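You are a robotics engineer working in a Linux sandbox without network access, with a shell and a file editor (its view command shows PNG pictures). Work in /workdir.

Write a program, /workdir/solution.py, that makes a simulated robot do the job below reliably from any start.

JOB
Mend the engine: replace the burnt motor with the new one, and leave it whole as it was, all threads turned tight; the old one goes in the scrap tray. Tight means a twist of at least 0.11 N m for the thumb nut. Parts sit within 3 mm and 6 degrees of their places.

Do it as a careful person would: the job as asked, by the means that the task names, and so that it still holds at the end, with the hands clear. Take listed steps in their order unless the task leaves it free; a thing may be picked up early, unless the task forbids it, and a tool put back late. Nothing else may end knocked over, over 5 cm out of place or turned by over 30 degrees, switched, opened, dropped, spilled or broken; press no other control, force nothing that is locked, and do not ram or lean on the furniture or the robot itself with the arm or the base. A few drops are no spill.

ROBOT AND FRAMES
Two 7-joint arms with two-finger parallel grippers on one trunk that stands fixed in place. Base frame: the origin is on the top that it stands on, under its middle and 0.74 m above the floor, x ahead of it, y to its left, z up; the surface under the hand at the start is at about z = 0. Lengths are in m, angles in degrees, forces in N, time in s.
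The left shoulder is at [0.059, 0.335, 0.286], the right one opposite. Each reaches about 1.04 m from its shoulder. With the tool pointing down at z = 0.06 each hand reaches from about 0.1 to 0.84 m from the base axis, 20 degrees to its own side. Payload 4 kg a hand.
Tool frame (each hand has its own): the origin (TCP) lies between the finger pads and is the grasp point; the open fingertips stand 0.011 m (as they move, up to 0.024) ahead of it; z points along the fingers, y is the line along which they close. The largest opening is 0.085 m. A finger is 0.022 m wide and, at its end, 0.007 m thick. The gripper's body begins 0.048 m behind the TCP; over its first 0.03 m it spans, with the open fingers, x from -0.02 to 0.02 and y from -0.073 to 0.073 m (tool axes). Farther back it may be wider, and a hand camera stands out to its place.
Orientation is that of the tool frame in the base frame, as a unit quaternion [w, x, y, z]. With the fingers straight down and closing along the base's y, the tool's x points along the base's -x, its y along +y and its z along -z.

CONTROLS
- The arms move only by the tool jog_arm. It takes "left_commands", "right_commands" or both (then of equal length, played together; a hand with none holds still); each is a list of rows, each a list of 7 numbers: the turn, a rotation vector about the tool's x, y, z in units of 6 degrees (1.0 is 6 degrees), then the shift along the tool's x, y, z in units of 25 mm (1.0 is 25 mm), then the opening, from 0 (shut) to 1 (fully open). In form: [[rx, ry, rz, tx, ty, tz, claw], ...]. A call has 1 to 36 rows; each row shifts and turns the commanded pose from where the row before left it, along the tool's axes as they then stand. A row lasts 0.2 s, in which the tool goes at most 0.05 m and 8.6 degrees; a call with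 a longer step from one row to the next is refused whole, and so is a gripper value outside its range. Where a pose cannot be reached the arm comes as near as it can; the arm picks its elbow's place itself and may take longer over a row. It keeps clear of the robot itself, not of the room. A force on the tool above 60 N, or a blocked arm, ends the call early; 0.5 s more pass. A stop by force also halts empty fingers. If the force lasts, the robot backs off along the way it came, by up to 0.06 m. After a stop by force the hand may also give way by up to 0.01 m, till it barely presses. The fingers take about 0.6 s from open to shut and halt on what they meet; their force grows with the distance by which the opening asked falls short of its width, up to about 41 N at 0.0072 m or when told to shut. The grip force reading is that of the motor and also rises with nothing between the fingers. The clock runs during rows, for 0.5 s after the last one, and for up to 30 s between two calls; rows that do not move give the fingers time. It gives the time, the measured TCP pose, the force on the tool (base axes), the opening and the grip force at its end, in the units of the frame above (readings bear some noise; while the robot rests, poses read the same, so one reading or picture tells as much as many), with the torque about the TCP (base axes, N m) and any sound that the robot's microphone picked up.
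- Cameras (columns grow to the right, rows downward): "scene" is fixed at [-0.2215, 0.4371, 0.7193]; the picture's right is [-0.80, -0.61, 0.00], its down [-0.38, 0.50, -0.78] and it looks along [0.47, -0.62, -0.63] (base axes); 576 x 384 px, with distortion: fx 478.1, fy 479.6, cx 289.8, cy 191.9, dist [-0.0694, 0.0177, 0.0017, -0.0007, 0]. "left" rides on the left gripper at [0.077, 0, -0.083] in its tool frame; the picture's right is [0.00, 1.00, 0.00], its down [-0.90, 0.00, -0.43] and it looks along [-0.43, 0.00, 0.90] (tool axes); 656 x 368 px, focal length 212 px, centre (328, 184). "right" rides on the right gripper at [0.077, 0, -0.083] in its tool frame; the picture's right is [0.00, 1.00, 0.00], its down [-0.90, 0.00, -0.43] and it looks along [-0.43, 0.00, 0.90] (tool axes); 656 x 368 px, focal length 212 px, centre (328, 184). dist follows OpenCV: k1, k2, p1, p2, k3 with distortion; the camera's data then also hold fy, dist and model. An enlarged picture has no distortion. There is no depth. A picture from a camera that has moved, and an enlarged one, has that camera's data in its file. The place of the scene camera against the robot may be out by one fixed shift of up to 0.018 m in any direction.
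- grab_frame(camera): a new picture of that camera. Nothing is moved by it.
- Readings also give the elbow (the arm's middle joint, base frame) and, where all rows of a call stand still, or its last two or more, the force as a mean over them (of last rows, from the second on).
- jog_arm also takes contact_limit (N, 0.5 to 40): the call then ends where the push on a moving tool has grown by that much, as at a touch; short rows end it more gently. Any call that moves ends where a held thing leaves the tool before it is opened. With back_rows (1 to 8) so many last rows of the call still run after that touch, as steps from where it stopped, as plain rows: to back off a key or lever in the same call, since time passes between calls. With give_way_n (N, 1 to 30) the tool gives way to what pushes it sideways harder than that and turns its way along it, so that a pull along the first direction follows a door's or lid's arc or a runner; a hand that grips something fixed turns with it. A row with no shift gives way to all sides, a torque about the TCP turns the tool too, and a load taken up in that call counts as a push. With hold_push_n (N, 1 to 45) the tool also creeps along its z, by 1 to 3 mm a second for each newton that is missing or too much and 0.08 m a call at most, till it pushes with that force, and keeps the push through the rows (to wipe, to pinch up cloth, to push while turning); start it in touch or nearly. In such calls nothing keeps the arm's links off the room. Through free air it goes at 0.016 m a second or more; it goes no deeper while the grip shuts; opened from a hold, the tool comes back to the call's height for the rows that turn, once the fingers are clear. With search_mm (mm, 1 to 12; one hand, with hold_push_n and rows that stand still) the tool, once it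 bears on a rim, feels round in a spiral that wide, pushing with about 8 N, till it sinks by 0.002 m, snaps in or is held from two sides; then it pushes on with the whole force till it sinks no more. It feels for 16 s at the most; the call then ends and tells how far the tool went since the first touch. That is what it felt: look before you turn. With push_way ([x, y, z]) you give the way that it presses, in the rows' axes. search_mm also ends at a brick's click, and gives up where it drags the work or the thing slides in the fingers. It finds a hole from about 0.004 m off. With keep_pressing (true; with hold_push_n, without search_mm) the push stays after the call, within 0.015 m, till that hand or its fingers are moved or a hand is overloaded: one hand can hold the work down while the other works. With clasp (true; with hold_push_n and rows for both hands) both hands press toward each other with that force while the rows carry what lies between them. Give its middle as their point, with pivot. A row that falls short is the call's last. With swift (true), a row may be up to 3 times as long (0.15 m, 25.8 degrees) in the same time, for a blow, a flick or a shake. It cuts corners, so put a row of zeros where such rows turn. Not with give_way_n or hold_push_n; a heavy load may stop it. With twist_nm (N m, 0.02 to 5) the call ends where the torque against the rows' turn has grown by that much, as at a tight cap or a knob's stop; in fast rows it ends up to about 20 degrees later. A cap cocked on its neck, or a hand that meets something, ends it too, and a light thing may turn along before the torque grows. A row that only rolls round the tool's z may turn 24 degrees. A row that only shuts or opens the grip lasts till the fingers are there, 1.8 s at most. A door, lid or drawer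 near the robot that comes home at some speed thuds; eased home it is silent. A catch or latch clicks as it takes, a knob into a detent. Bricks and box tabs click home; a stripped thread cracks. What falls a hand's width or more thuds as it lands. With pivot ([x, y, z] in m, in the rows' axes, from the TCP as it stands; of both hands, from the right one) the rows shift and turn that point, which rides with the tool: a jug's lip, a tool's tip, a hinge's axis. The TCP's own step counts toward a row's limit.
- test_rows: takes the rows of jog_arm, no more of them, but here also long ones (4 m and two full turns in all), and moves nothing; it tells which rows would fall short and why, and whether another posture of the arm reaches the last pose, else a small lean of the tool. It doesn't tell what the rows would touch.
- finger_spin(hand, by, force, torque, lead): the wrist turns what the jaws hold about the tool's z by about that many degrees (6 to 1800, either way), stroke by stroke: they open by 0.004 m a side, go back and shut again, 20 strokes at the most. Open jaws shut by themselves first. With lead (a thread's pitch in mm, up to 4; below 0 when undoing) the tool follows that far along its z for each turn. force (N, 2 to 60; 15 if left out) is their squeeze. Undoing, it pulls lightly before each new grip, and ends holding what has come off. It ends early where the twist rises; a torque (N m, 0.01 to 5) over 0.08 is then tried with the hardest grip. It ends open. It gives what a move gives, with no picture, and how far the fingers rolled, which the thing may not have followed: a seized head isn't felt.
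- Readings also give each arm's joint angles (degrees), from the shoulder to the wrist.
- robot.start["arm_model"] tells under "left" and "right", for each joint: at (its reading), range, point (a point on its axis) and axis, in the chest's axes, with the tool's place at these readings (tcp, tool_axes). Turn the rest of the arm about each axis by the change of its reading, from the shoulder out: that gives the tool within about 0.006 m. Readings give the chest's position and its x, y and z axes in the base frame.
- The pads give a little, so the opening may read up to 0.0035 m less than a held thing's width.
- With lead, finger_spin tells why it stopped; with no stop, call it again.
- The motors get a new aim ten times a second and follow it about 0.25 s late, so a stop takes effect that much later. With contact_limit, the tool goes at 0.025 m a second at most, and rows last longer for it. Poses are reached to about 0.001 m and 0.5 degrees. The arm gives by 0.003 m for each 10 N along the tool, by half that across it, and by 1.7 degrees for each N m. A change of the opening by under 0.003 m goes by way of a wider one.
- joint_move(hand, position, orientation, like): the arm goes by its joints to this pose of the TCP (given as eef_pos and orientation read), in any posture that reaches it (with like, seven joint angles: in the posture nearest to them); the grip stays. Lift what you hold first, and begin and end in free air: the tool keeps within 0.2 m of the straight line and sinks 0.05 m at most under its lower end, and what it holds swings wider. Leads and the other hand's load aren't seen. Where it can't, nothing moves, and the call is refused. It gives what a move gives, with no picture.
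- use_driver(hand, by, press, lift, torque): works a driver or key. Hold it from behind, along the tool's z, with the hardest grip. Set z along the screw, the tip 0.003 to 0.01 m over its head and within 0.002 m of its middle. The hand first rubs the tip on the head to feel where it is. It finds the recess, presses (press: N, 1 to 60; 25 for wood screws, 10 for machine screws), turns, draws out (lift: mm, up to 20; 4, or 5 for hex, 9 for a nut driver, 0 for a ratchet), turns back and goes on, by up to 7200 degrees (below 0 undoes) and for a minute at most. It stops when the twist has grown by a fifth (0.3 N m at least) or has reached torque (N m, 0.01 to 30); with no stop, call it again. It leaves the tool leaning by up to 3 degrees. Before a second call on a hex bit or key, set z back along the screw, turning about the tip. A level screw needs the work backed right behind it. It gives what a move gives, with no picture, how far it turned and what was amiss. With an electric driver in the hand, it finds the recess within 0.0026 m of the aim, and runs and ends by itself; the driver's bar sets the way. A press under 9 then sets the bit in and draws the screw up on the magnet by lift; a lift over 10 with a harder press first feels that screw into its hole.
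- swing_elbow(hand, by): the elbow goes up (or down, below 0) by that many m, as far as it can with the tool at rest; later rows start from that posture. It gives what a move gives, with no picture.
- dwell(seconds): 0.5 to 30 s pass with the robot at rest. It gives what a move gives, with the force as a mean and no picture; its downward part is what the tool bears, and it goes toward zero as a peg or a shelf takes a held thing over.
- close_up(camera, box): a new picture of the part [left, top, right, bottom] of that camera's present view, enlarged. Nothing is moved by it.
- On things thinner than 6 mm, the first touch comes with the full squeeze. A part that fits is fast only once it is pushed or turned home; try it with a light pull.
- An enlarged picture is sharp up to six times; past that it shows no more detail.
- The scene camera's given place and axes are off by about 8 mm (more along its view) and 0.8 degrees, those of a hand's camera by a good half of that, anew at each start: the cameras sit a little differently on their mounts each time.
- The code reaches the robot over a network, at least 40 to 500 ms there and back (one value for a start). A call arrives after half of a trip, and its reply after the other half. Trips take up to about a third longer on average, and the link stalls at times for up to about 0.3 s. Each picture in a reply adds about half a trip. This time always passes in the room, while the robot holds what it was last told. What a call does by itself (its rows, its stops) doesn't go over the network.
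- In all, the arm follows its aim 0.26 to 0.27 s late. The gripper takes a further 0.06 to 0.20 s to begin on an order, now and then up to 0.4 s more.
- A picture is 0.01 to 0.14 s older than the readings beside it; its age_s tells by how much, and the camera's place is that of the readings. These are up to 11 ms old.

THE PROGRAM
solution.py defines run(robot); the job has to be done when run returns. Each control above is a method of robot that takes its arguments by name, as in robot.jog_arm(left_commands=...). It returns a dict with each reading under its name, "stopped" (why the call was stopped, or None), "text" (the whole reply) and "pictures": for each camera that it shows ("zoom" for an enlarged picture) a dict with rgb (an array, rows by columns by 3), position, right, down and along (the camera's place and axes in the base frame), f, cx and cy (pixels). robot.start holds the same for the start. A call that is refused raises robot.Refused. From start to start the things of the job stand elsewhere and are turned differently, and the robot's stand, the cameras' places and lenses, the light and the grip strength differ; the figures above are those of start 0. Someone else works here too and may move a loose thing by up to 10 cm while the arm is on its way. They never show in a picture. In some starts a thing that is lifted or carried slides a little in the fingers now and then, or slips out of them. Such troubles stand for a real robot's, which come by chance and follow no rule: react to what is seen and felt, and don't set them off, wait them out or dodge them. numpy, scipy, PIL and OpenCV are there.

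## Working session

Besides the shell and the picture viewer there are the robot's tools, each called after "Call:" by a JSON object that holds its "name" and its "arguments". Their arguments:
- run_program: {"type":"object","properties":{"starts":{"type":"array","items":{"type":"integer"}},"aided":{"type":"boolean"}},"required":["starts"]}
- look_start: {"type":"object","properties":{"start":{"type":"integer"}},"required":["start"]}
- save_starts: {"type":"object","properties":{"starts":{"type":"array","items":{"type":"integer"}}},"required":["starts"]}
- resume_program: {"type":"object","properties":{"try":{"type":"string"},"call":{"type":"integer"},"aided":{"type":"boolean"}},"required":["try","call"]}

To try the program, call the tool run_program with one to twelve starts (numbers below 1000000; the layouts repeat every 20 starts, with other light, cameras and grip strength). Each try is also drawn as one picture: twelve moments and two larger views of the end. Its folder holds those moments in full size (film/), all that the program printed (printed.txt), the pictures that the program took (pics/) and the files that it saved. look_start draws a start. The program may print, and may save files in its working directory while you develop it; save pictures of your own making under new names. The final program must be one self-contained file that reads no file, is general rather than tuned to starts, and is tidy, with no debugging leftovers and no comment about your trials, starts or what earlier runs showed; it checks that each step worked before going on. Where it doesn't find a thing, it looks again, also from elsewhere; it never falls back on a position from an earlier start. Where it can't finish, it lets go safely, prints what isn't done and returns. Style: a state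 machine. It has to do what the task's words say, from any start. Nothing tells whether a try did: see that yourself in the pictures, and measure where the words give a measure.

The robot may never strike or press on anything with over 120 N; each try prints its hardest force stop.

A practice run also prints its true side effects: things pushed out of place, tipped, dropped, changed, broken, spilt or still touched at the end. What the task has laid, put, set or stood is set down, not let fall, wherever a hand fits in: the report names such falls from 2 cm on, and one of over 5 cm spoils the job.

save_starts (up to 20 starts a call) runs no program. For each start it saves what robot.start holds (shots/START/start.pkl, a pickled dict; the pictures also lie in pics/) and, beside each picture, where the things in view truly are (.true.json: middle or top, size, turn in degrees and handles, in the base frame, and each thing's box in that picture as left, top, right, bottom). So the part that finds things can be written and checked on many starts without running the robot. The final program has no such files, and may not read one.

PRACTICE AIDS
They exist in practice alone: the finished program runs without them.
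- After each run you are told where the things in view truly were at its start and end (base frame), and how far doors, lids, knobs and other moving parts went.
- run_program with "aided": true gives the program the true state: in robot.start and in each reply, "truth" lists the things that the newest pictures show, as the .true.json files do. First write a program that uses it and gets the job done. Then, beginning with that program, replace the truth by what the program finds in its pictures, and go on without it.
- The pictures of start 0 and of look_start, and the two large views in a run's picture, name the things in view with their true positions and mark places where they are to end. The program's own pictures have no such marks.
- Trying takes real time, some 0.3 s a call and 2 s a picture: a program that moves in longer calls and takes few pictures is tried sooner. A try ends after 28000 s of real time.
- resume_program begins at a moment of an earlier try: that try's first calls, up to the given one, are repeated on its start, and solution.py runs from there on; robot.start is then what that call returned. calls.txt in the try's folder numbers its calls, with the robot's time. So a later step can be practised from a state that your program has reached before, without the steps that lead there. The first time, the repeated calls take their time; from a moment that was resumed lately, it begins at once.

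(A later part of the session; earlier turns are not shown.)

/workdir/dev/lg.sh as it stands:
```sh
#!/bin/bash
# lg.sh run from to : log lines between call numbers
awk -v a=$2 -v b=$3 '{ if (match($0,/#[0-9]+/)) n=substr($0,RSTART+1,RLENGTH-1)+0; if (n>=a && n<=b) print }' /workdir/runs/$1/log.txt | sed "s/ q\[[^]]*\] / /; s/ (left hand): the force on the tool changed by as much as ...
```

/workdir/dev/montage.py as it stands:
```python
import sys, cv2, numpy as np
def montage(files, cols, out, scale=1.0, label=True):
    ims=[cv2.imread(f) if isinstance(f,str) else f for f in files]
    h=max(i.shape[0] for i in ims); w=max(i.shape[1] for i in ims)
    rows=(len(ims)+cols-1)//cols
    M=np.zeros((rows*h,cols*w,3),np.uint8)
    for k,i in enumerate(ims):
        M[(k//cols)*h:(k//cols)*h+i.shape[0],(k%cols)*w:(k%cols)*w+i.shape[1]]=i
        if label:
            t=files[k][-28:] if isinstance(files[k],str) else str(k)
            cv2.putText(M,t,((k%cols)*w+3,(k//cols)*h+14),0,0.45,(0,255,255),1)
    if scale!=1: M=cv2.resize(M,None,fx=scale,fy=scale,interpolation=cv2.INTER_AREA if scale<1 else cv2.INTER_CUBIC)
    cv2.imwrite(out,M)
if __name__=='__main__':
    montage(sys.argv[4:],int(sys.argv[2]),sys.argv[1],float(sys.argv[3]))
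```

```bash
cd /workdir && grep -v "^    #" runs/029_start40/log.txt | grep -v "^  FIT" | cut -c1-160 | head -80; grep "^  FIT" runs/029_start40/log.txt | grep -v "true yaw 118" | cut -c1-200 | head -30; ls runs/029_start40 | head -20
```

```text
FIND front nut #826 t 1569.3
MEASURE front nut #957 t 1727.8
PICK front nut #967 t 1739.8
MAKE_ROOM front nut #967 t 1739.8
PICK front nut #967 t 1739.8
MAKE_ROOM front nut #967 t 1739.8
!! MAKE_ROOM, front nut: there is no way to take hold of it
RECOVER front nut #967 t 1739.8
FIND front nut #969 t 1773.3
PICK front nut #1037 t 1837.5
MAKE_ROOM front nut #1037 t 1837.5
!! MAKE_ROOM, front nut: there is no way to take hold of it
RECOVER front nut #1037 t 1837.5
FIND front nut #1039 t 1857.6
PICK front nut #1108 t 1930.4
MAKE_ROOM front nut #1108 t 1930.4
!! MAKE_ROOM, front nut: there is no way to take hold of it
RECOVER front nut #1108 t 1930.4
FIND front nut #1110 t 1960.4
PICK front nut #1252 t 2138.5
MAKE_ROOM front nut #1253 t 2143.8
!! MAKE_ROOM, front nut: there is no way to take hold of it
RECOVER front nut #1253 t 2143.8
FIND front nut #1255 t 2171.9
PICK front nut #1283 t 2199.8
MAKE_ROOM front nut #1283 t 2199.8
!! MAKE_ROOM, front nut: there is no way to take hold of it
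RECOVER front nut #1283 t 2199.8
FIND front nut #1285 t 2218.3
PICK front nut #1342 t 2270.5
MAKE_ROOM front nut #1342 t 2270.5
!! MAKE_ROOM, front nut: there is no way to take hold of it
RECOVER front nut #1342 t 2270.5
FIND front nut #1344 t 2297.0
    test_rows  row 3 (row 3: joint 1, 7 at its end (1 is at the shoulder); short by 0.013 m and 0.0 degrees; another posture of the arm reaches the last pose)
    test_rows  row 3, 4, 5 (row 3: joint 1 at its end (1 is at the shoulder); short by 0.017 m and 0.0 degrees; another posture of the arm reaches the last pose
    test_rows  row 5 (row 5: joint 1, 7 at its end (1 is at the shoulder); short by 0.023 m and 0.0 degrees; another posture of the arm reaches the last pose)
    test_rows  row 4, 5, 6 (row 4: joint 1 at its end (1 is at the shoulder); short by 0.022 m and 0.0 degrees; another posture of the arm reaches the last pose
    test_rows  row 5 (row 5: joint 1, 7 at its end (1 is at the shoulder); short by 0.025 m and 0.0 degrees; another posture of the arm reaches the last pose)
    test_rows  row 5, 6, 7 (row 5: joint 1 at its end (1 is at the shoulder); short by 0.023 m and 0.0 degrees; another posture of the arm reaches the last pose
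    test_rows  row 6 (row 6: joint 1, 7 at its end (1 is at the shoulder); short by 0.014 m and 0.0 degrees; another posture of the arm reaches the last pose)
    test_rows  row 6 (row 6: joint 1, 7 at its end (1 is at the shoulder); short by 0.017 m and 0.0 degrees; another posture of the arm reaches the last pose)
    test_rows  row 3 (row 3: joint 1, 7 at its end (1 is at the shoulder); short by 0.042 m and 0.0 degrees; another posture of the arm reaches the last pose)
    test_rows  row 5 (row 5: joint 1, 7 at its end (1 is at the shoulder); short by 0.049 m and 1.0 degrees; another posture of the arm reaches the last pose)
    test_rows  row 3, 4, 5 (row 3: joint 1, 7 at its end (1 is at the shoulder); short by 0.008 m and 0.0 degrees; another posture of the arm reaches the last p
    test_rows  row 5 (row 5: joint 1, 7 at its end (1 is at the shoulder); short by 0.053 m and 0.0 degrees; another posture of the arm reaches the last pose)
    test_rows  row 4, 5, 6 (row 4: joint 1, 7 at its end (1 is at the shoulder); short by 0.01 m and 0.0 degrees; another posture of the arm reaches the last po
    test_rows  row 4, 5, 6 (row 4: joint 1, 7 at its end (1 is at the shoulder); short by 0.005 m and 0.0 degrees; another posture of the arm reaches the last p
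    test_rows  row 6 (row 6: joint 1, 7 at its end (1 is at the shoulder); short by 0.065 m and 0.0 degrees; another posture of the arm reaches the last pose)
    test_rows  row 6 (row 6: joint 1, 7 at its end (1 is at the shoulder); short by 0.045 m and 0.0 degrees; another posture of the arm reaches the last pose)
    test_rows  row 1, 2 (row 1: joint 1, 7 at its end (1 is at the shoulder); short by 0.01 m and 0.0 degrees; another posture of the arm reaches the last pose)
    test_rows  row 1, 2 (row 1: joint 1, 7 at its end (1 is at the shoulder); short by 0.01 m and 0.0 degrees; another posture of the arm reaches the last pose)
    test_rows  row 3, 4 (row 3: joint 1, 7 at its end (1 is at the shoulder); short by 0.054 m and 0.0 degrees; another posture of the arm reaches the last pose
    test_rows  row 4 (row 4: joint 1, 7 at its end (1 is at the shoulder); short by 0.05 m and 0.0 degrees; another posture of the arm reaches the last pose)
    test_rows  row 4 (row 4: joint 1, 7 at its end (1 is at the shoulder); short by 0.048 m and 0.0 degrees; another posture of the arm reaches the last pose)
    test_rows  row 4, 5, 6 (row 4: joint 1, 7 at its end (1 is at the shoulder); short by 0.026 m and 0.0 degrees; another posture of the arm reaches the last p
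    test_rows  row 5, 6 (row 5: joint 1, 7 at its end (1 is at the shoulder); short by 0.04 m and 0.0 degrees; another posture of the arm reaches the last pose)
    test_rows  row 5 (row 5: joint 1, 7 at its end (1 is at the shoulder); short by 0.048 m and 0.0 degrees; another posture of the arm reaches the last pose)
    test_rows  row 2, 3 (row 2: joint 1 at its end (1 is at the shoulder); short by 0.026 m and 15.0 degrees; another posture of the arm reaches the last pose)
    test_rows  row 2, 3 (row 2: joint 1 at its end (1 is at the shoulder); short by 0.026 m and 15.0 degrees; another posture of the arm reaches the last pose)
    test_rows  row 3, 4, 5 (row 3: joint 1 at its end (1 is at the shoulder); short by 0.024 m and 15.0 degrees; another posture of the arm reaches the last pos
    test_rows  row 4, 5, 6, 7 (row 4: joint 1 at its end (1 is at the shoulder); short by 0.025 m and 15.0 degrees; another posture of the arm reaches the last 
    test_rows  row 5 (row 5: joint 1 at its end (1 is at the shoulder); short by 0.058 m and 6.0 degrees; another posture of the arm reaches the last pose)
    test_rows  row 5 (row 5: joint 1 at its end (1 is at the shoulder); short by 0.059 m and 6.0 degrees; another posture of the arm reaches the last pose)
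    test_rows  row 6 (row 6: joint 1 at its end (1 is at the shoulder); short by 0.062 m and 6.0 degrees; another posture of the arm reaches the last pose)
    test_rows  row 6, 7 (row 6: joint 1 at its end (1 is at the shoulder); short by 0.057 m and 6.0 degrees; another posture of the arm reaches the last pose)
    test_rows  row 2 (row 2: joint 1, 7 at its end (1 is at the shoulder); short by 0.017 m and 0.0 degrees; another posture of the arm reaches the last pose)
    test_rows  row 2 (row 2: joint 1, 7 at its end (1 is at the shoulder); short by 0.017 m and 0.0 degrees; another posture of the arm reaches the last pose)
    test_rows  row 4 (row 4: joint 1, 7 at its end (1 is at the shoulder); short by 0.012 m and 0.0 degrees; another posture of the arm reaches the last pose)
    test_rows  row 3 (row 3: joint 1, 7 at its end (1 is at the shoulder); short by 0.008 m and 0.0 degrees; another posture of the arm reaches the last pose)
    test_rows  row 3 (row 3: joint 1, 7 at its end (1 is at the shoulder); short by 0.007 m and 0.0 degrees; another posture of the arm reaches the last pose)
    test_rows  row 5 (row 5: joint 1, 7 at its end (1 is at the shoulder); short by 0.012 m and 0.0 degrees; another posture of the arm reaches the last pose)
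    test_rows  row 6 (row 6: joint 1, 7 at its end (1 is at the shoulder); short by 0.011 m and 1.0 degrees; another posture of the arm reaches the last pose)
    test_rows  row 5 (row 5: joint 1, 7 at its end (1 is at the shoulder); short by 0.009 m and 0.0 degrees; another posture of the arm reaches the last pose)
    test_rows  row 2, 3 (row 2: joint 1 at its end (1 is at the shoulder); short by 0.008 m and 4.0 degrees; another posture of the arm reaches the last pose)
    test_rows  row 2, 3 (row 2: joint 1 at its end (1 is at the shoulder); short by 0.008 m and 4.0 degrees; another posture of the arm reaches the last pose)
    test_rows  row 4, 5 (row 4: joint 1 at its end (1 is at the shoulder); short by 0.038 m and 14.0 degrees; another posture of the arm reaches the last pose)
    test_rows  row 4, 5, 6 (row 4: joint 1 at its end (1 is at the shoulder); short by 0.018 m and 8.0 degrees; another posture of the arm reaches the last pose
    test_rows  row 5 (row 5: joint 1 at its end (1 is at the shoulder); short by 0.032 m and 2.0 degrees; another posture of the arm reaches the last pose)
    test_rows  row 5 (row 5: joint 1 at its end (1 is at the shoulder); short by 0.034 m and 2.0 degrees; another posture of the arm reaches the last pose)
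  FIT locate front nut pics [830] n 72410 marks [0.35, 0.32, 0.32, 0.31] [209.3 144.1  16.9] yaw 0.1 tilt 180.0 | ERR [-5.7  4.1 -3.1] true yaw -38.0 tilt 90 cpu 2.4
  FIT locate front nut pics [834, 838] n 1898 marks [0.44, 0.44, 0.32, 0.31] [213.8 140.3  20.9] yaw -37.5 tilt 89.7 | ERR [-1.2  0.3  0.9] true yaw -38.0 tilt 90 cpu 2.8
  FIT locate front nut pics [851] n 73918 marks [0.42, 0.39, 0.39, 0.37] [211.9 143.1  19.4] yaw 29.7 tilt 60.0 | ERR [-3.1  3.1 -0.6] true yaw -38.0 tilt 90 cpu 2.6
  FIT locate front nut pics [871] n 112216 marks [0.3, 0.24, 0.24, 0.23] [239.6 240.1  18.9] yaw 91.0 tilt 60.0 | ERR [ 24.6 100.1  -1.1] true yaw -38.0 tilt 90 cpu 3.1
  FIT locate front nut pics [875, 879] n 1898 marks [0.17, 0.16, 0.13, 0.13] [243.8 250.   18.1] yaw 90.2 tilt 80.5 | ERR [ 28.8 110.   -1.9] true yaw -38.0 tilt 90 cpu 2.7
  FIT locate front nut pics [883, 887] n 1898 marks [0.19, 0.18, 0.18, 0.18] [211.9 271.5  14.6] yaw 170.5 tilt 56.8 | ERR [ -3.1 131.5  -5.4] true yaw -38.0 tilt 90 cpu 2.7
  FIT locate front nut pics [927] n 15678 marks [0.24, 0.23, 0.23, 0.23] [245.  274.3  16.3] yaw 0.1 tilt 0.0 | ERR [ 30.  134.3  -3.7] true yaw -38.0 tilt 90 cpu 1.7
  FIT locate front nut pics [931, 935] n 1898 marks [0.29, 0.22, 0.21, 0.2] [252.9 268.2  17.3] yaw -88.7 tilt 78.8 | ERR [ 37.9 128.2  -2.7] true yaw -38.0 tilt 90 cpu 2.8
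  FIT locate front nut pics [939, 943] n 1898 marks [0.16, 0.16, 0.16, 0.16] [156.5 272.9  13.6] yaw -179.2 tilt 62.5 | ERR [-58.5 132.9  -6.4] true yaw -38.0 tilt 90 cpu 2.9
  FIT locate front nut pics [948, 953] n 1898 marks [0.16, 0.16, 0.15, 0.15] [184.2 273.6  16.2] yaw 179.9 tilt 70.4 | ERR [-30.8 133.6  -3.8] true yaw -38.0 tilt 90 cpu 3.0
  FIT confirm chassis pics [962, 967] n 76 marks [0.55, 0.42, 0.26] [176.2  51.5  62.8] yaw -90.1 tilt 0.3 | ERR [-0.8 -0.5  0.8] true yaw -90.0 tilt 0 cpu 0.5
  FIT locate front nut pics [973] n 97500 marks [0.46, 0.44, 0.42, 0.37] [214.3 140.9  19.4] yaw 60.7 tilt 60.0 | ERR [-0.7  0.9 -0.6] true yaw -38.0 tilt 90 cpu 2.9
  FIT locate front nut pics [977, 981] n 1898 marks [0.41, 0.41, 0.4, 0.4] [208.7 144.4   8.4] yaw -1.0 tilt 177.7 | ERR [ -6.3   4.4 -11.6] true yaw -38.0 tilt 90 cpu 2.8
  FIT locate front nut pics [985, 989] n 1898 marks [0.27, 0.13, 0.13, 0.12] [253.4 144.8  14.5] yaw -90.9 tilt 70.3 | ERR [38.4  4.8 -5.5] true yaw -38.0 tilt 90 cpu 2.9
  FIT locate front nut pics [1001] n 97500 marks [0.4, 0.21, 0.21, 0.19] [224.1 128.7  19.9] yaw 125.5 tilt 90.0 | ERR [  9.1 -11.3  -0.1] true yaw -38.0 tilt 90 cpu 2.9
  FIT locate front nut pics [1005, 1009] n 1898 marks [0.38, 0.37, 0.31, 0.23] [213.9 140.3  21.6] yaw -38.3 tilt 83.6 | ERR [-1.1  0.3  1.6] true yaw -38.0 tilt 90 cpu 3.0
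  FIT locate front nut pics [1013] n 103298 marks [0.47, 0.46, 0.46, 0.44] [212.1 132.6  31.9] yaw 144.4 tilt 90.0 | ERR [-2.9 -7.4 11.9] true yaw -38.0 tilt 90 cpu 3.0
  FIT locate front nut pics [1017, 1021] n 1898 marks [0.52, 0.51, 0.49, 0.37] [213.7 140.2  21.3] yaw -36.0 tilt 86.4 | ERR [-1.3  0.2  1.3] true yaw -38.0 tilt 90 cpu 2.9
  FIT locate front nut pics [1043] n 96044 marks [0.46, 0.43, 0.41, 0.37] [213.8 141.   19.8] yaw -35.3 tilt 90.0 | ERR [-1.2  1.  -0.2] true yaw -38.0 tilt 90 cpu 2.7
  FIT locate front nut pics [1048, 1052] n 1898 marks [0.42, 0.41, 0.34, 0.33] [214.6 140.7  22.2] yaw -37.8 tilt 87.4 | ERR [-0.4  0.7  2.2] true yaw -38.0 tilt 90 cpu 2.9
  FIT locate front nut pics [1064] n 95524 marks [0.38, 0.38, 0.36, 0.35] [212.  135.5  16.9] yaw -0.1 tilt 180.0 | ERR [-3.  -4.5 -3.1] true yaw -38.0 tilt 90 cpu 2.8
  FIT locate front nut pics [1068, 1072] n 1898 marks [0.19, 0.14, 0.13, 0.09] [191.5 164.1  17.9] yaw -3.0 tilt 70.4 | ERR [-23.5  24.1  -2.1] true yaw -38.0 tilt 90 cpu 2.9
  FIT locate front nut pics [1076, 1080] n 1898 marks [0.14, 0.13, 0.13, 0.13] [228.2  34.3  20.7] yaw -89.7 tilt 62.7 | ERR [  13.2 -105.7    0.7] true yaw -38.0 tilt 90 cpu 2.9
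  FIT locate front nut pics [1084] n 106210 marks [0.33, 0.33, 0.27, 0.26] [216.4 138.   19.4] yaw 120.8 tilt 60.0 | ERR [ 1.4 -2.  -0.6] true yaw -38.0 tilt 90 cpu 2.9
  FIT locate front nut pics [1088, 1092] n 1898 marks [0.48, 0.47, 0.4, 0.4] [214.  140.2  20.8] yaw -37.3 tilt 89.1 | ERR [-1.   0.2  0.8] true yaw -38.0 tilt 90 cpu 2.9
  FIT locate front nut pics [1114] n 94458 marks [0.53, 0.48, 0.42, 0.34] [214.8 140.2  19.8] yaw -36.4 tilt 90.1 | ERR [-0.2  0.2 -0.2] true yaw -38.0 tilt 90 cpu 3.1
  FIT locate front nut pics [1118, 1122] n 1898 marks [0.32, 0.3, 0.27, 0.26] [205.7 144.   17.9] yaw 159.8 tilt 65.6 | ERR [-9.3  4.  -2.1] true yaw -38.0 tilt 90 cpu 3.1
  FIT locate front nut pics [1126, 1130] n 1898 marks [0.33, 0.31, 0.29, 0.28] [242.2 128.2  16.3] yaw 96.8 tilt 67.2 | ERR [ 27.2 -11.8  -3.7] true yaw -38.0 tilt 90 cpu 2.9
  FIT locate front nut pics [1143, 1147] n 1898 marks [0.32, 0.26, 0.25, 0.25] [216.8 137.3  17.7] yaw -37.7 tilt 88.7 | ERR [ 1.8 -2.7 -2.3] true yaw -38.0 tilt 90 cpu 3.1
  FIT locate front nut pics [1151] n 94094 marks [0.42, 0.37, 0.37, 0.34] [212.8 135.2  16.9] yaw -0.2 tilt 180.0 | ERR [-2.2 -4.8 -3.1] true yaw -38.0 tilt 90 cpu 3.2
calls.txt
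film
film.png
fits.pkl
log.txt
p1001.pkl
p1005.pkl
p1009.pkl
p1013.pkl
p1017.pkl
p1021.pkl
p1025.pkl
p1029.pkl
p1033.pkl
p1037.pkl
p1043.pkl
p1048.pkl
p1052.pkl
p1056.pkl
p1060.pkl
```

```bash
cd /workdir && sed -n 296,380p src/f_bench.py; cat src/d_vision.py
```

```text
    def routes(self, goal):
        """Those ways to a tool pose that are clear."""
        groups = [self.others(), *([zone] for zone in self.zones())]
        margins = [min(CLEAR, self.room(self.hand.pose, group), self.room(goal, group)) - 0.002 for group in groups]
        for poses in self.ways(goal):
            course = self.hand.course(poses, 0.02)
            if all(self.hand.in_range(pose) for pose in course[2:]) and \
                    all(self.room(pose, group) >= margin for pose in course[3::6] + course
                        for group, margin in zip(groups, margins)):
                yield poses

    @staticmethod
    def hover(tool):
        """The pose from which the hand looks at a part and goes in."""
        return tool @ shift(z=-np.clip(0.135 - tool[2, 3], 0.045, 0.085))

    def usable(self, tool, opening, others, margin):
        """Whether the hand can come to a pose and go away from it."""
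        hover, zone = self.hover(tool), [(LEAFLET_ZONE, self.leaflet.pose)]
        stages = [tool + (hover - tool) * share for share in (0, 0.25, 0.5, 0.75, 1)]
        return self.hand.handy(tool) and self.hand.in_range(hover) and all(
            self.hand_room(stage, opening, others) >= margin and gap_between(WRIST, stage, zone) >= margin
            for stage in stages)

    def free_holds(self, part, pose, dearest=np.inf, spread=SPREAD, margin=0.0012, without=None):
        """The holds for which there is room, the most useful first."""
        others = self.others(part, without)
        for cost, hold in part.holds(pose):
            if cost > dearest:
                return
            tool = pose @ hold.tool
            if self.usable(tool, hold.width + spread, others + [(part.shape, pose)], margin) and \
                    self.hand_room(tool, hold.width, others) >= margin - 0.002 and \
                    self.hand_room(part.setting(hold.tool)[2] @ hold.tool, hold.width, []) >= -0.001:
                yield hold

    def neighbour_in_the_way(self, part):
        """A loose part that keeps the fingers from a part; or None."""
        loose = [other for other in (self.burnt, *self.stack)
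                 if other is not part and other.pose is not None and not self.at_home(other)
                 and np.linalg.norm(other.middle() - part.middle()) < 0.22]
        return next((other for other in loose if any(self.free_holds(part, part.pose, without=other))
                     and any(self.free_holds(other, other.pose, spread=NARROW))), None)

    def drags(self, part):
        """Where the shut fingers can press on a part, and the shift that brings it into the open."""
        others, middle = self.others(part), part.middle()
        top = (*middle[:2], part.shape.top(part.pose, middle[None])[0] + fingertip(0))
        lifted = raised(part.pose, 0.002)
        wedged = min(gap_between(part.shape, lifted, others), 0) - 0.0005
        for distance, way in product((0.03, 0.05, 0.07), range(0, 360, 45)):
            step = turn((0, 0, heading(self.board.pose) + way))[:, 0] * distance
            stages = [shift(*step * share) for share in (0.1, 0.3, 0.6, 1)]
            end = self.laid(part, stages[-1] @ part.pose)
            if all(gap_between(part.shape, stage @ lifted, others) >= wedged for stage in stages) and \
                    gap_between(part.shape, raised(end, 0.002), others) >= 0 and any(self.free_holds(part, end)):
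                for yaw in range(0, 360, 45):
                    tool = pointing(top, heading(self.board.pose) + yaw)
                    if all(self.usable(stage @ tool, 0, others, 0.002) for stage in (np.eye(4), *stages)):
                        yield tool, step

    def bare(self, part, pose):
        """Whether the table looked bare where the part would lie."""
        picture = self.spare_room
        points = carry(pose, part.shape.points[::3]) * (1, 1, 0)
        pixels = picture.project(points + 0.015 * unit(points - points.mean(0)))
        slopes = picture.sample(picture.slopes(1.4), pixels)
        return (picture.shows(pixels) & (picture.sample(picture.likeness('grey'), pixels) > 0.5)
                & (slopes[:, 0] + slopes[:, 2] < 0.1)).all()

    def can_let_go(self, pose, others):
        tool, opening = pose @ self.hold.tool, self.hold.width + SPREAD
        return self.usable(tool, opening, others, min(0.0012, self.hand_room(tool, opening, []) - 0.0005))

    def free_places(self):
        """Poses on the table at which the held part can be let go; first those where it is well taken up."""
        part, others = self.held, self.others()
        _, rest, lying = part.setting(self.hold.tool)
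        spot, awkward = carry(self.board.pose, part.spot) * (1, 1, 0), []
        places = sorted(disc(spot, 0.2, 0.015), key=lambda place: np.linalg.norm(place - spot))
        for place, yaw in product(places, (0, 180, 90, -90)):
            site = shift(*place, yaw=heading(self.board.pose) + yaw)
            pose = site @ rest.pose
            if self.bare(part, pose) and gap_between(part.shape, pose, others) >= 0.02 and \
                    self.can_let_go(site @ lying, others):

# ------------------------------------------------------------------ vision

LIKELY = 0.15          # the mark from which a match is worth a closer look
SURE = 0.36            # from which it is believed, if none is better
CERTAIN = 0.55         # from which no better one is looked for
WHITE = 225            # the level to which the brightest things in a dim view are raised
HUES = {'blue': (200, 245, 0.45), 'green': (105, 170, 0.3), 'orange': (15, 45, 0.6),
        'brass': (22, 66, 0.5), 'brown': (5, 42, 0.5), 'red': (-18, 12, 0.5),
        'wood': (28, 58, 0.25)}


class Picture:
    """One picture, the pose of its camera, and the things that may block its view."""

    def __init__(self, data, mount=np.eye(4), blockers=(), gain=1.0):
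        self.rgb = np.clip(data['rgb'] * np.asarray(gain, float), 0, 255).astype(np.uint8, order='C')
        self.given = frame(data['position'], np.c_[data['right'], data['down'], data['along']])
        self.pose = self.given @ mount
        self.focal, self.centre = data['f'], np.array([data['cx'], data['cy']]) - 0.5
        self.size = np.array(self.rgb.shape[1::-1])
        self.own_blockers = self.blockers = list(blockers)
        self.maps = {}

    @property
    def eye(self):
        return self.pose[:3, 3]

    def project(self, points):
        local = (points - self.eye) @ self.pose[:3, :3]
        return self.centre + self.focal * local[..., :2] / np.maximum(local[..., 2:], 1e-3)

    def shows(self, pixels):
        return np.all((pixels > 2) & (pixels < self.size - 3), -1)

    def clear(self, points):
        """Whether each point is in the picture with nothing known in front of it."""
        seen = self.shows(self.project(points))
        for shape, pose in self.blockers:
            seen &= ~shape.hides(pose, points, self.eye)
        return seen

    def on_level(self, pixels, z):
        rays = np.c_[(pixels - self.centre) / self.focal, np.ones(len(pixels))] @ self.pose[:3, :3].T
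        return self.eye + rays * ((z - self.eye[2]) / np.minimum(rays[:, 2], -1e-3))[:, None]

    def pixels_per_metre(self, point):
        return self.focal / max((point - self.eye) @ self.pose[:3, 2], 0.03)

    @staticmethod
    def sample(image, pixels, outside=0.0):
        flat = pixels.reshape(-1, 2).astype(np.float32)
        padded = np.resize(flat, (-(-max(len(flat), 1) // 1024), 1024, 2)) if len(flat) else \
            np.zeros((1, 1, 2), np.float32)
        values = cv2.remap(image, padded, None, cv2.INTER_LINEAR, borderValue=outside)
        return values.reshape(-1, *image.shape[2:])[:len(flat)].reshape(*pixels.shape[:-1], *image.shape[2:])

    def slopes(self, blur):
        """Products of the colour slopes, scaled so that a sharp step gives its height squared."""
        blur = round(1.4 ** round(np.log(max(blur, 0.9)) / np.log(1.4)), 2)
        if blur not in self.maps:
            smooth = cv2.GaussianBlur(np.log(self.rgb.astype(np.float32) + 20), (0, 0), blur)
            scale = np.hypot(blur, 0.8) * 2.5 / 8
            dx = cv2.Sobel(smooth, cv2.CV_32F, 1, 0, scale=scale)
            dy = cv2.Sobel(smooth, cv2.CV_32F, 0, 1, scale=scale)
            self.maps[blur] = np.dstack([(dx * dx).mean(2), (dx * dy).mean(2), (dy * dy).mean(2)])
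        return self.maps[blur]

    def steps(self, pixels, across, blur):
        """The squared colour steps across and along lines through the pixels."""
        xx, xy, yy = np.moveaxis(self.sample(self.slopes(blur), pixels), -1, 0)
        nx, ny = across[..., 0], across[..., 1]
        over = xx * nx * nx + 2 * xy * nx * ny + yy * ny * ny
        return over, xx + yy - over

    def edginess(self, pixels, across, blur):
        over, along = self.steps(pixels, across, blur)
        return (over - along) / (over + along + 0.015)

    def likeness(self, colour):
        """How much each pixel looks like the colour, from 0 to 1."""
        if colour not in self.maps:
            smooth = cv2.GaussianBlur(self.rgb.astype(np.float32) / 255, (0, 0), 1.0)
            hue, saturation, value = cv2.split(cv2.cvtColor(smooth, cv2.COLOR_RGB2HSV))
            saturation = saturation * value / (value + 0.015)
            if colour == 'grey':
                like = np.clip((0.42 - saturation) / 0.12, 0, 1) * np.clip((value - 0.07) / 0.05, 0, 1)
            elif colour == 'dark':
                like = np.clip((0.45 - value) / 0.15, 0, 1)
            else:
                # Overexposure shifts the hue, and pales it once a second channel is at its limit.
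                second, first = cv2.split(np.clip((np.sort(smooth)[..., 1:] - 0.92) / 0.06, 0, 1))
                low, high, least = HUES[colour]
                inside = (high - low) / 2 + 16 * first - abs(wrap(hue - (low + high) / 2))
                rich = saturation - least * (1 - 0.35 * second)
                like = np.clip(inside / 6 + 1, 0, 1) * np.clip(rich / 0.12 + 1, 0, 1)
            if colour == 'brass':
                like = np.maximum(like, 0.65 * np.clip((value - 0.72) / 0.1, 0, 1))  # it glares
            self.maps[colour] = like.astype(np.float32)
        return self.maps[colour]


def facing(edges, eye):
    """Which edges face an eye that is given in the shape's frame."""
    sight, kinds = unit(eye - edges[:, :3]), edges[:, 12]
    first, second = (sight * edges[:, 6:9]).sum(1), (sight * edges[:, 9:12]).sum(1)
    return np.select([kinds == OUTLINE, kinds == KNURL], [first * second < 0, first + second > 1.4],
                     np.maximum(first, second) > 0)


def seen_edges(shape, pose, picture):
    edges = shape.edges[facing(shape.edges, carry(inverse(pose), picture.eye))]
    points = carry(pose, edges[:, :3])
    return edges[picture.clear(points) & ~shape.hides(pose, points, picture.eye)]


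def drawn(picture, points, directions):
    """Pixels of points on lines, the lines' normals there, and how little they are foreshortened."""
    pixels = picture.project(points)
    along = picture.project(points + 0.0005 * directions) - pixels
    full = np.linalg.norm(np.cross(unit(points - picture.eye), directions), axis=-1)
    return pixels, unit(along)[..., ::-1] * (1, -1), full


def match(shape, pose, pictures):
    """How well the edges and the colours of a shape at a pose agree with the pictures, 0 to 1."""
    marks = []
    for picture in pictures:
        edges = seen_edges(shape, pose, picture)
        if len(edges) < 12:
            continue
        pixels, across, full = drawn(picture, carry(pose, edges[:, :3]), edges[:, 3:6] @ pose[:3, :3].T)
        blur = 0.0003 * picture.pixels_per_metre(pose[:3, 3])
        edge = np.average(picture.edginess(pixels, across, blur), weights=edges[:, 13] * full + 1e-9)
        marks.append(max(edge, 0) * (0.2 + 0.8 * colour_match(shape, pose, picture)))
    return float(np.mean(marks)) if marks else 0.0


def colour_match(shape, pose, picture):
    points = carry(pose, shape.faces[:, :3])
    square = (unit(picture.eye - points) * (shape.faces[:, 3:] @ pose[:3, :3].T)).sum(1)
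    seen = (square > 0.3) & picture.clear(points) & ~shape.hides(pose, points, picture.eye)
    marks = [picture.sample(picture.likeness(colour),
                            picture.project(points[seen & (shape.colours == colour)])).mean()
             for colour in set(shape.colours[seen])]
    return float(np.mean(marks)) if marks else 0.5


def refine(shape, pose, pictures, freedom, reach=0.003, pivot=None):
    """Moves a shape's edges onto those of the pictures.

    freedom is the doubt about the pose: three lengths in mm and three angles, along the
    base's axes about the shape's middle, or else in the frame of the pivot.
    """
    pivot = frame(carry(pose, shape.centre)) if pivot is None else pivot
    doubt = np.r_[np.array(freedom[:3]) / 1000, freedom[3:]]
    moved = np.zeros(6)
    for width in np.geomspace(reach, 0.00035, 2 + int(2.5 * np.log(reach / 0.00035))):
        rates, offsets, strengths, weights, spreads = [], [], [], [], []
        for picture in pictures:
            edges = seen_edges(shape, pose, picture)
            edges = edges[edges[:, 12] != KNURL]
            if not len(edges):
                continue
            points = carry(pose, edges[:, :3])
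            pixels, across, full = drawn(picture, points, edges[:, 3:6] @ pose[:3, :3].T)
            scale = picture.pixels_per_metre(points.mean(0))
            spread = max(width * scale, 0.9)
            push = np.stack([((picture.project(points + 1e-4 * axis) - pixels) * across).sum(1) / 1e-4
                             for axis in pivot[:3, :3].T], 1)
            ladder = np.linspace(-2.5, 2.5, 25) * spread
            over, along = picture.steps(pixels[:, None] + ladder[:, None] * across[:, None],
                                        across[:, None], spread / 3.5)
            size = np.sqrt(np.maximum(over, 0))
            before, at, after = size[:, :-2], size[:, 1:-1], size[:, 2:]
            peak = (at >= before) & (at > after)
            rest = 0.5 * (before - after) / np.minimum(before - 2 * at + after, -1e-9)
            strength = np.clip((over - along) / (over + along + 0.03), 0, 1)[:, 1:-1] * peak
            rates.append(np.c_[push, np.radians(np.cross(carry(inverse(pivot), points), push))] / spread)
            offsets.append((ladder[1:-1] + rest * peak * (ladder[1] - ladder[0])) / spread)
            strengths.append(strength ** 2)
            weights.append(edges[:, 13] * full)
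        if not rates:
            break
        rates, offsets, strengths = np.vstack(rates), np.vstack(offsets), np.vstack(strengths)
        weights, step = np.concatenate(weights), np.zeros(6)
        for _ in range(8):
            pull = strengths * np.exp(-0.5 * (offsets - (rates @ step)[:, None]) ** 2)
            pull *= (weights / (pull.sum(1) + 0.15))[:, None]
            normal = 0.3 * (rates.T * pull.sum(1)) @ rates + np.diag(doubt ** -2.0)
            step = np.linalg.solve(normal, 0.3 * rates.T @ (pull * offsets).sum(1) - moved / doubt ** 2)
        pose, moved = pivot @ twist(step) @ inverse(pivot) @ pose, moved + step
    return pose


def rough_marks(shape, poses, picture, blur):
    """A quick, blurred match of many poses to one picture."""
    edges = shape.edges[np.random.default_rng(0).permutation(len(shape.edges))]
    middle = carry(inverse(poses[len(poses) // 2]), picture.eye)
    top = poses[0][2, :3]
    edges = edges[np.where(edges[:, 12] != SHARP, facing(edges, middle),
                           np.maximum(edges[:, 6:9] @ top, edges[:, 9:12] @ top) > 0.5)]
    edges = edges[~shape.hides(np.eye(4), edges[:, :3], top)][:70]
    faces = np.flatnonzero(shape.faces[:, 3:] @ top > 0.5)
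    faces = faces[~shape.hides(np.eye(4), shape.faces[faces, :3], top)]
    pixel_blur = blur * picture.pixels_per_metre(poses[:, :3, 3].mean(0))
    marks = []
    for some in np.array_split(poses, 1 + len(poses) // 4000):
        axes, places = some[:, :3, :3].transpose(0, 2, 1), some[:, None, :3, 3]
        pixels, across, _ = drawn(picture, edges[:, :3] @ axes + places, edges[:, 3:6] @ axes)
        edge = picture.edginess(pixels, across, pixel_blur) @ edges[:, 13] / edges[:, 13].sum()
        colours = []
        for colour in sorted(set(shape.colours[faces])):
            points = shape.faces[faces[shape.colours[faces] == colour], :3]
            points = points[::1 + len(points) // 14]
            colours.append(picture.sample(picture.likeness(colour),
                                          picture.project(points @ axes + places), 0.6).mean(1))
        marks.append((np.maximum(edge, 0) + 0.1) * (0.1 + (np.prod(colours, 0) if colours else 1)))
    return np.concatenate(marks)


def best_of(shape, guesses, pictures, freedom, blur=0.002, keep=3, tries=None, pivot=None):
    """Refines the most likely of many guessed poses; gives (mark, pose) pairs, the best first.

    guesses is a list of arrays of poses; those of one array have the same side up.  Of each
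    array so many are kept, and of all that are kept so many are tried.
    """
    found = []
    for poses in (poses for poses in guesses if len(poses)):
        marks = sum(rough_marks(shape, poses, picture, blur) for picture in pictures)
        for _ in range(keep):
            k = marks.argmax()
            if marks[k] <= 0:
                break
            found.append((marks[k], poses[k]))
            near = np.linalg.norm(poses[:, :3, 3] - poses[k, :3, 3], axis=1) < 3 * blur
            alike = (poses[:, :3, :3] * poses[k, :3, :3]).sum((1, 2)) > 2.9
            marks = np.where(near & alike, 0, marks)
    found.sort(key=lambda pair: -pair[0])
    poses = [refine(shape, pose, pictures, freedom, 1.2 * blur, pivot) for _, pose in found[:tries or 3 * keep]]
    return sorted(((match(shape, pose, pictures), pose) for pose in poses), key=lambda pair: -pair[0])


def lattice(places, yaws, rest=np.eye(4)):
    """The poses of a thing that lies as in rest, at every one of the places and yaws."""
    poses = np.tile(np.array([shift(yaw=yaw) @ rest for yaw in yaws]), (len(places), 1, 1))
    poses[:, :3, 3] += np.repeat(places, len(yaws), 0)
    return poses


def disc(centre, radius, step):
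    line = np.arange(-int(radius / step), int(radius / step) + 1) * step
    offsets = np.stack(np.meshgrid(line, line, [0.0]), -1).reshape(-1, 3)
    return np.asarray(centre, float) + offsets[np.linalg.norm(offsets, axis=1) <= radius]


def around(pose, radius, swing=0):
    """Poses that lie beside a pose and are turned a little against it."""
    return lattice(disc(pose[:3, 3], radius, 0.003), np.arange(-swing, swing + 1, 4), frame(axes=pose[:3, :3]))


def sight_nuts(picture, engine):
    """The pixels of both nuts' tops in a picture of the whole engine, or None."""
    guesses = [around(raised(engine, z), 0.021, 4) for z in np.arange(-0.018, 0.019, 0.006)]
    mark, pose = best_of(NUT_PAIR, guesses, [picture], (10, 10, 10, 1, 1, 3), keep=2)[0]
    return picture.project(carry(pose, NUT_TOPS)) if mark >= SURE else None


def calibrate(views, engine):
    """How the camera sits on its mount and where the engine stands, from (picture, nuts' tops) pairs."""
    def misses(values):
        tops = carry(shift(values[6], values[7], 0, values[8]), NUT_TOPS)
        errors = []
        for picture, pixels in views:
            picture.pose = picture.given @ twist(values[:6])
            errors += list((picture.project(tops) - pixels).ravel() / picture.focal / 0.001)
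        return np.r_[errors, values[:3] / (0.005, 0.005, 0.01), values[3:6] / 0.7]

    while len(views) >= 4:
        best = least_squares(misses, np.r_[np.zeros(6), engine[:2, 3], heading(engine)],
                             x_scale=[1e-3] * 3 + [0.3] * 3 + [1e-3] * 2 + [0.3]).x
        errors = np.sqrt((misses(best)[:-6].reshape(-1, 4) ** 2).mean(1))
        if errors.max() < 3:
            return twist(best[:6]), shift(best[6], best[7], 0, best[8])
        views = [view for k, view in enumerate(views) if k != errors.argmax()]
    raise Trouble('the thumb nuts are not seen well enough')
```

```bash
cd /workdir && grep -v "^    #" runs/029_start40/log.txt | grep -v "^  FIT\|test_rows" | cut -c1-160 | tail -22; dev/lg.sh 029_start40 1252 1254 200; dev/lg.sh 022_start40 690 730 190 | grep -v test_rows | head -40; ls runs/029_start40 | grep "^s"; cat dev/snap.py dev/t.py
```

```text
!! MAKE_ROOM, front nut: there is no way to take hold of it
RECOVER front nut #1637 t 2589.9
FIND front nut #1639 t 2621.5
PICK front nut #1659 t 2640.5
MAKE_ROOM front nut #1659 t 2640.5
PICK front nut #1663 t 2672.4
MAKE_ROOM front nut #1663 t 2672.4
!! MAKE_ROOM, front nut: the fingers met something on the way in
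RECOVER front nut #1668 t 2690.6
FIND front nut #1670 t 2695.4
PICK front nut #1811 t 2840.3
!! PICK, front nut: it is not where it was
RECOVER front nut #1815 t 2850.2
FIND front nut #1817 t 2854.7
PICK front nut #1946 t 2991.5
MAKE_ROOM front nut #1946 t 2991.5
!! MAKE_ROOM, front nut: there is no way to take hold of it
RECOVER front nut #1946 t 2991.5
FIND front nut #1948 t 3020.6
PICK front nut #1997 t 3076.1
!! Not done: the front nut is not known to be fitted.
END 3085.3
PICK front nut #1252 t 2138.5
 #1253 2143.8 SWING [0.5587, 0.6052, 0.1197] [-19.6, 45.2, 17.5, 75.6, -13.8, 61.2, -51.6] [0.3428, 0.4329, 0.5804] None
MAKE_ROOM front nut #1253 t 2143.8
!! MAKE_ROOM, front nut: there is no way to take hold of it
RECOVER front nut #1253 t 2143.8
 #1254 2169.4 l 1r w85 at [558.5 605.1 119.6] [-269.6 0.3 0. ] f[-0.2, 0.1, 0.0] tz0.0 o85.4 
 #690 1260.7 l 16r w31 at [177.7 65.8 132.7] [-235.9 0. -0. ] f[0.1, 0.1, -0.2] tz0.02 o31.5 
 #691 1261.5 l 1r w31 at [177.8 67.2 133. ] [-235.7 0.1 -0.2] f[0.2, -0.5, -0.3] tz-0.02 o31.5 
 #692 1262.5 l 1r w15 at [178.1 67.3 132.9] [-235.7 0.1 -0.2] f[1.2, 0.6, -0.8] tz0.01 o21.7 
 #693 1267.4 l 17r w15 at [177.5 68.3 133.2] [-255.5 0.1 0.1] f[-0.9, 4.2, 0.2] tz-0.02 o21.2 
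 #694 1269.4 l 1r w31 at [177.4 68.5 133.1] [-255.6 0. -0. ] f[-0.4, -0.6, 0.4] tz-0.03 o31.6 
 #695 1274.5 l 16r w31 at [177.9 67.9 133.5] [-236.1 -0.1 0.2] f[0.2, -0.1, -0.6] tz0.02 o31.6 
 #696 1275.5 l 1r w15 at [177.9 68. 134.2] [-235.9 -0.2 -0.3] f[-0.3, -0.4, 2.2] tz-0.04 o21.8 
 #697 1280.4 l 17r w15 at [178.1 68.4 133.4] [-255.8 0.1 0.1] f[-1.7, 2.6, -0.1] tz0.0 o21.1 
 #698 1281.6 l 1r w31 at [179. 68.1 133.5] [-256. 0. -0.2] f[0.1, -0.2, -0.1] tz0.01 o31.6 
 #699 1286.7 l 16r w31 at [177.2 67.3 133.6] [-235.5 0. 0.3] f[-0.5, 0.8, -0.3] tz-0.02 o31.6 
 #700 1287.5 l 1r w31 at [178.1 66.9 134.4] [-235.5 -0.2 -0.3] f[-1.0, 0.8, 0.6] tz0.0 o31.6 
 #701 1288.7 l 1r w15 at [178.2 67.1 134.4] [-236.1 -0.1 -0.5] f[3.4, -0.1, -0.5] tz0.01 o22.0 
 #702 1293.6 l 17r w15 at [177.9 67.9 133.8] [-255.6 -0. -0.4] f[1.0, 2.0, -0.3] tz-0.02 o21.3 
 #703 1294.6 l 1r w31 at [178.3 67.1 134.1] [-255.9 -0.1 -0.3] f[0.4, 0.3, 0.3] tz0.01 o31.4 
 #704 1299.7 l 16r w31 at [178.1 66.8 133.8] [-236.2 -0.2 -0.1] f[0.6, -0.2, -0.7] tz0.0 o31.4 
 #705 1300.5 l 1r w31 at [178.6 68.5 136.2] [-235.9 -0.1 -0.4] f[-0.5, -0.2, -0.4] tz-0.05 o31.4 
 #706 1301.3 l 1r w31 at [177.4 67. 134.7] [-235.9 0.6 0.2] f[0.5, -0.2, 0.2] tz0.03 o31.4 
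 #707 1302.6 l 1r w15 at [177.9 67.2 134.7] [-235.9 0.7 0. ] f[2.1, 1.1, 1.3] tz0.04 o22.0 
 #708 1307.6 l 17r w15 at [177.7 67.4 134.3] [-255.5 0.3 0. ] f[1.9, 1.0, -0.3] tz0.0 o21.2 
 #709 1308.6 l 1r w31 at [177.4 67.2 135.5] [-255.6 0.2 0.1] f[0.6, 0.2, 0.6] tz0.0 o31.6 
 #710 1313.6 l 16r w31 at [177.9 66.6 134.3] [-236.1 0.3 0.5] f[-0.5, -0.2, -0.5] tz-0.01 o31.6 
 #711 1314.4 l 1r w31 at [178. 66.7 137. ] [-236.1 0.2 -0.4] f[-0.4, -0.5, -0.2] tz0.02 o31.6 
 #712 1315.3 l 1r w31 at [177.2 66.8 136.5] [-235.5 -0.1 0.1] f[-0.6, -1.0, 1.2] tz-0.01 o31.6 
 #713 1316.3 l 1r w15 at [178.1 67.7 136. ] [-235.5 -0.1 -0.1] f[1.1, 1.2, 0.5] tz0.02 o21.9 
 #714 1321.2 l 17r w15 at [177.6 67.8 135.7] [-255.3 -0.3 -0.2] f[-0.4, 5.4, 0.4] tz0.0 o21.0 
 #715 1322.6 l 1r w31 at [177.7 67.8 135.6] [-255.4 -0.5 -0.2] f[0.3, 0.5, -0.6] tz0.02 o31.4 
 #716 1327.7 l 16r w31 at [177.8 66.5 135.7] [-236.5 -0.3 -0.1] f[0.2, 0.2, 1.0] tz-0.02 o31.4 
 #717 1328.5 l 1r w31 at [177. 68.6 137.2] [-235.5 0.4 0.2] f[0.6, -0.9, -0.8] tz0.0 o31.4 
 #718 1329.3 l 1r w31 at [177.7 66.9 136.9] [-236.1 -0.2 -0.1] f[-0.6, -0.3, 0.5] tz-0.04 o31.4 
 #719 1330.5 l 1r w15 at [178.1 67. 136.9] [-236.1 -0.2 -0.3] f[2.1, -0.1, -0.3] tz0.0 o22.0 
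 #720 1335.4 l 17r w15 at [177.9 67.2 136.1] [-255.5 -0. -0.3] f[-2.4, 5.4, 2.6] tz0.0 o21.0 
 #721 1336.8 l 1r w0 at [177.9 67.1 136.1] [-255.6 0. -0.2] f[-1.2, 4.6, 0.6] tz0.0 o21.0 
 #722 1338.8 l 7r w0 {cl: 3.5} at [177. 66.6 143.6] [-255.9 -0.1 -0.3] f[-0.9, -0.4, -0.9] tz0.03 o21.0 
 #723 1339.8 l 2r w0 {cl: 7} at [176.8 66.2 153.8] [-255.9 -0.1 -0.3] f[0.8, -0.7, -0.7] tz0.01 o21.0 
 #724 1342.2 SWING [0.1772, 0.066, 0.1534] [112.3, 15.1, 56.1, 129.0, -18.0, 43.8, -148.0] [0.0232, 0.2207, 0.6902] None
LAY_ASIDE rear nut #724 t 1342.2
 #727 1348.9 l 26r w0 at [418.4 379. 59.6] [-89.7 -0.2 0.5] f[-0.4, 0.0, -0.4] tz0.01 o21.0 
 FIT seatings rear nut pics [728] n 1 marks [0.51] [418.2 379.1 42.4] yaw -89.7 tilt 0.4 | ERR [0.2 0.1 0.4] true yaw -43.0 tilt 0
 FIT seatings rear nut pics [728] n 1431 marks [0.66, 0.47, 0.45] [417.6 379.7 41.6] yaw -89.6 tilt 1.9 | ERR [-0.4 0.7 -0.4] true yaw -43.0 tilt 0
 HELD rear nut stayed True ready True | was [418.3 378.9 42.4] yaw -89.7 tilt 0.4 | ERR [ 0.3 -0.1 0.4] true yaw -43.0 tilt 0 | now ERR [-0.4 0.7 -0.4] tr
s1037.pkl
s1039.pkl
s1108.pkl
s1110.pkl
s1252.pkl
s1255.pkl
s1283.pkl
s1285.pkl
s1342.pkl
s1344.pkl
s1569.pkl
s1575.pkl
s1607.pkl
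s1609.pkl
s1637.pkl
s1639.pkl
s1659.pkl
s1663.pkl
s1670.pkl
s1811.pkl
s1817.pkl
s1946.pkl
s1948.pkl
s1997.pkl
s826.pkl
s957.pkl
s967.pkl
s969.pkl
solution.py
import glob,pickle,sys,time
exec(''.join(open(f).read() for f in sorted(glob.glob('/workdir/src/*.py'))))
np.set_printoptions(precision=3,suppress=True,linewidth=200)
class R0:
    def __init__(s,n): s.start=pickle.load(open(f'/workdir/shots/{n%20}/start.pkl','rb'))
def bench_of(run,n):
    s=pickle.load(open(f'/workdir/runs/{run}/s{n}.pkl','rb')); b=Bench(Hand(R0(int(run.split('start')[1])),'left'))
    for t in b.things:
        t.__dict__.update(s['things'][t.name])
        if t.name==s['held']: b.held,b.hold=t,Hold(*s['hold'])
    return b
import glob,pickle,sys,time
exec(''.join(open(f).read() for f in sorted(glob.glob('/workdir/src/[a-d]_*.py'))))
sys.path.insert(0,'/workdir/dev')
from montage import montage
np.set_printoptions(precision=4,suppress=True,linewidth=200)
def load(f,mount=np.eye(4)):
    d=pickle.load(open('/workdir/runs/'+f+'.pkl','rb')); p=Picture(d['pic'],mount,(),d.get('gain',(2.27,2.34,2.45) if '021_start54' in f else 1.0)); p.tool=frame(d['p'],d['R']); p.opening=d['opening']; p.truth=d['truth']; p.name=f; return p
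def overlay(pic,items,k=1,crop=None):
    im=cv2.resize(pic.rgb[:,:,::-1],None,fx=k,fy=k,interpolation=cv2.INTER_CUBIC)
    allp=[]
    for shape,pose in items:
        e=seen_edges(shape,pose,pic)
        if not len(e): continue
        P=carry(pose,e[:,:3]); d=e[:,3:6]@pose[:3,:3].T*0.0005
        for a,b in zip(pic.project(P-d),pic.project(P+d)):
            cv2.line(im,tuple(int(v) for v in ((a+.5)*k-.5)*16),tuple(int(v) for v in ((b+.5)*k-.5)*16),(255,0,255),1,cv2.LINE_AA,4); allp.append(a*k)
    if crop and allp:
        c=(np.min(allp,0)+np.max(allp,0))/2; im=cv2.getRectSubPix(im,crop,(float(int(c[0]))+.5*(1-crop[0]%2),float(int(c[1]))+.5*(1-crop[1]%2)))
    cv2.putText(im,getattr(pic,'name','')[-28:],(3,12),0,0.4,(0,255,255),1)
    return im
def mont(ims,cols,scale=1.0): montage(ims,cols,'/workdir/dev/m1.png',scale,label=False)
def six(T): return np.r_[T[:3,3]*1000,turn_of(T[:3,:3])].round(2)
def loadm(run,n):
    d=pickle.load(open(f'/workdir/runs/{run}/p{n}.pkl','rb')); p=load(f'{run}/p{n}',d['mount']); p.blockers=p.own_blockers=[(gripper(p.opening),p.tool)]; return p
SH={'body':BODY,'clamp':CLAMP,'ballast block':BALLAST,'circuit board':CIRCUIT,'front nut':NUT,'rear nut':NUT,'new motor':NEW_MOTOR,'burnt motor':BURNT_MOTOR,'chassis':CHASSIS,'scrap tray':TRAY,'service board':SERVICE_BOARD,'leaflet':LEAFLET,'wall':WALL,'robot':ROBOT_FOOT}
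def fitsof(run): return pickle.load(open(f'/workdir/runs/{run}/fits.pkl','rb'))
def picsof(run,f):
    P=[loadm(run,n) for n in f['pics']]
    for p in P: p.blockers=p.own_blockers+[(SH[k],v) for k,v in f['poses'].items() if v is not None and k not in (f['name'],f['held'])]
    return P
def show(run,n,k=0):
    f=[f for f in fitsof(run) if f['pics'][-1]==n][-1]
    return [overlay(p,[(SH[f['name']],f['found'][k][1])] if f['found'][k][1] is not None else []) for p in picsof(run,f)]
```

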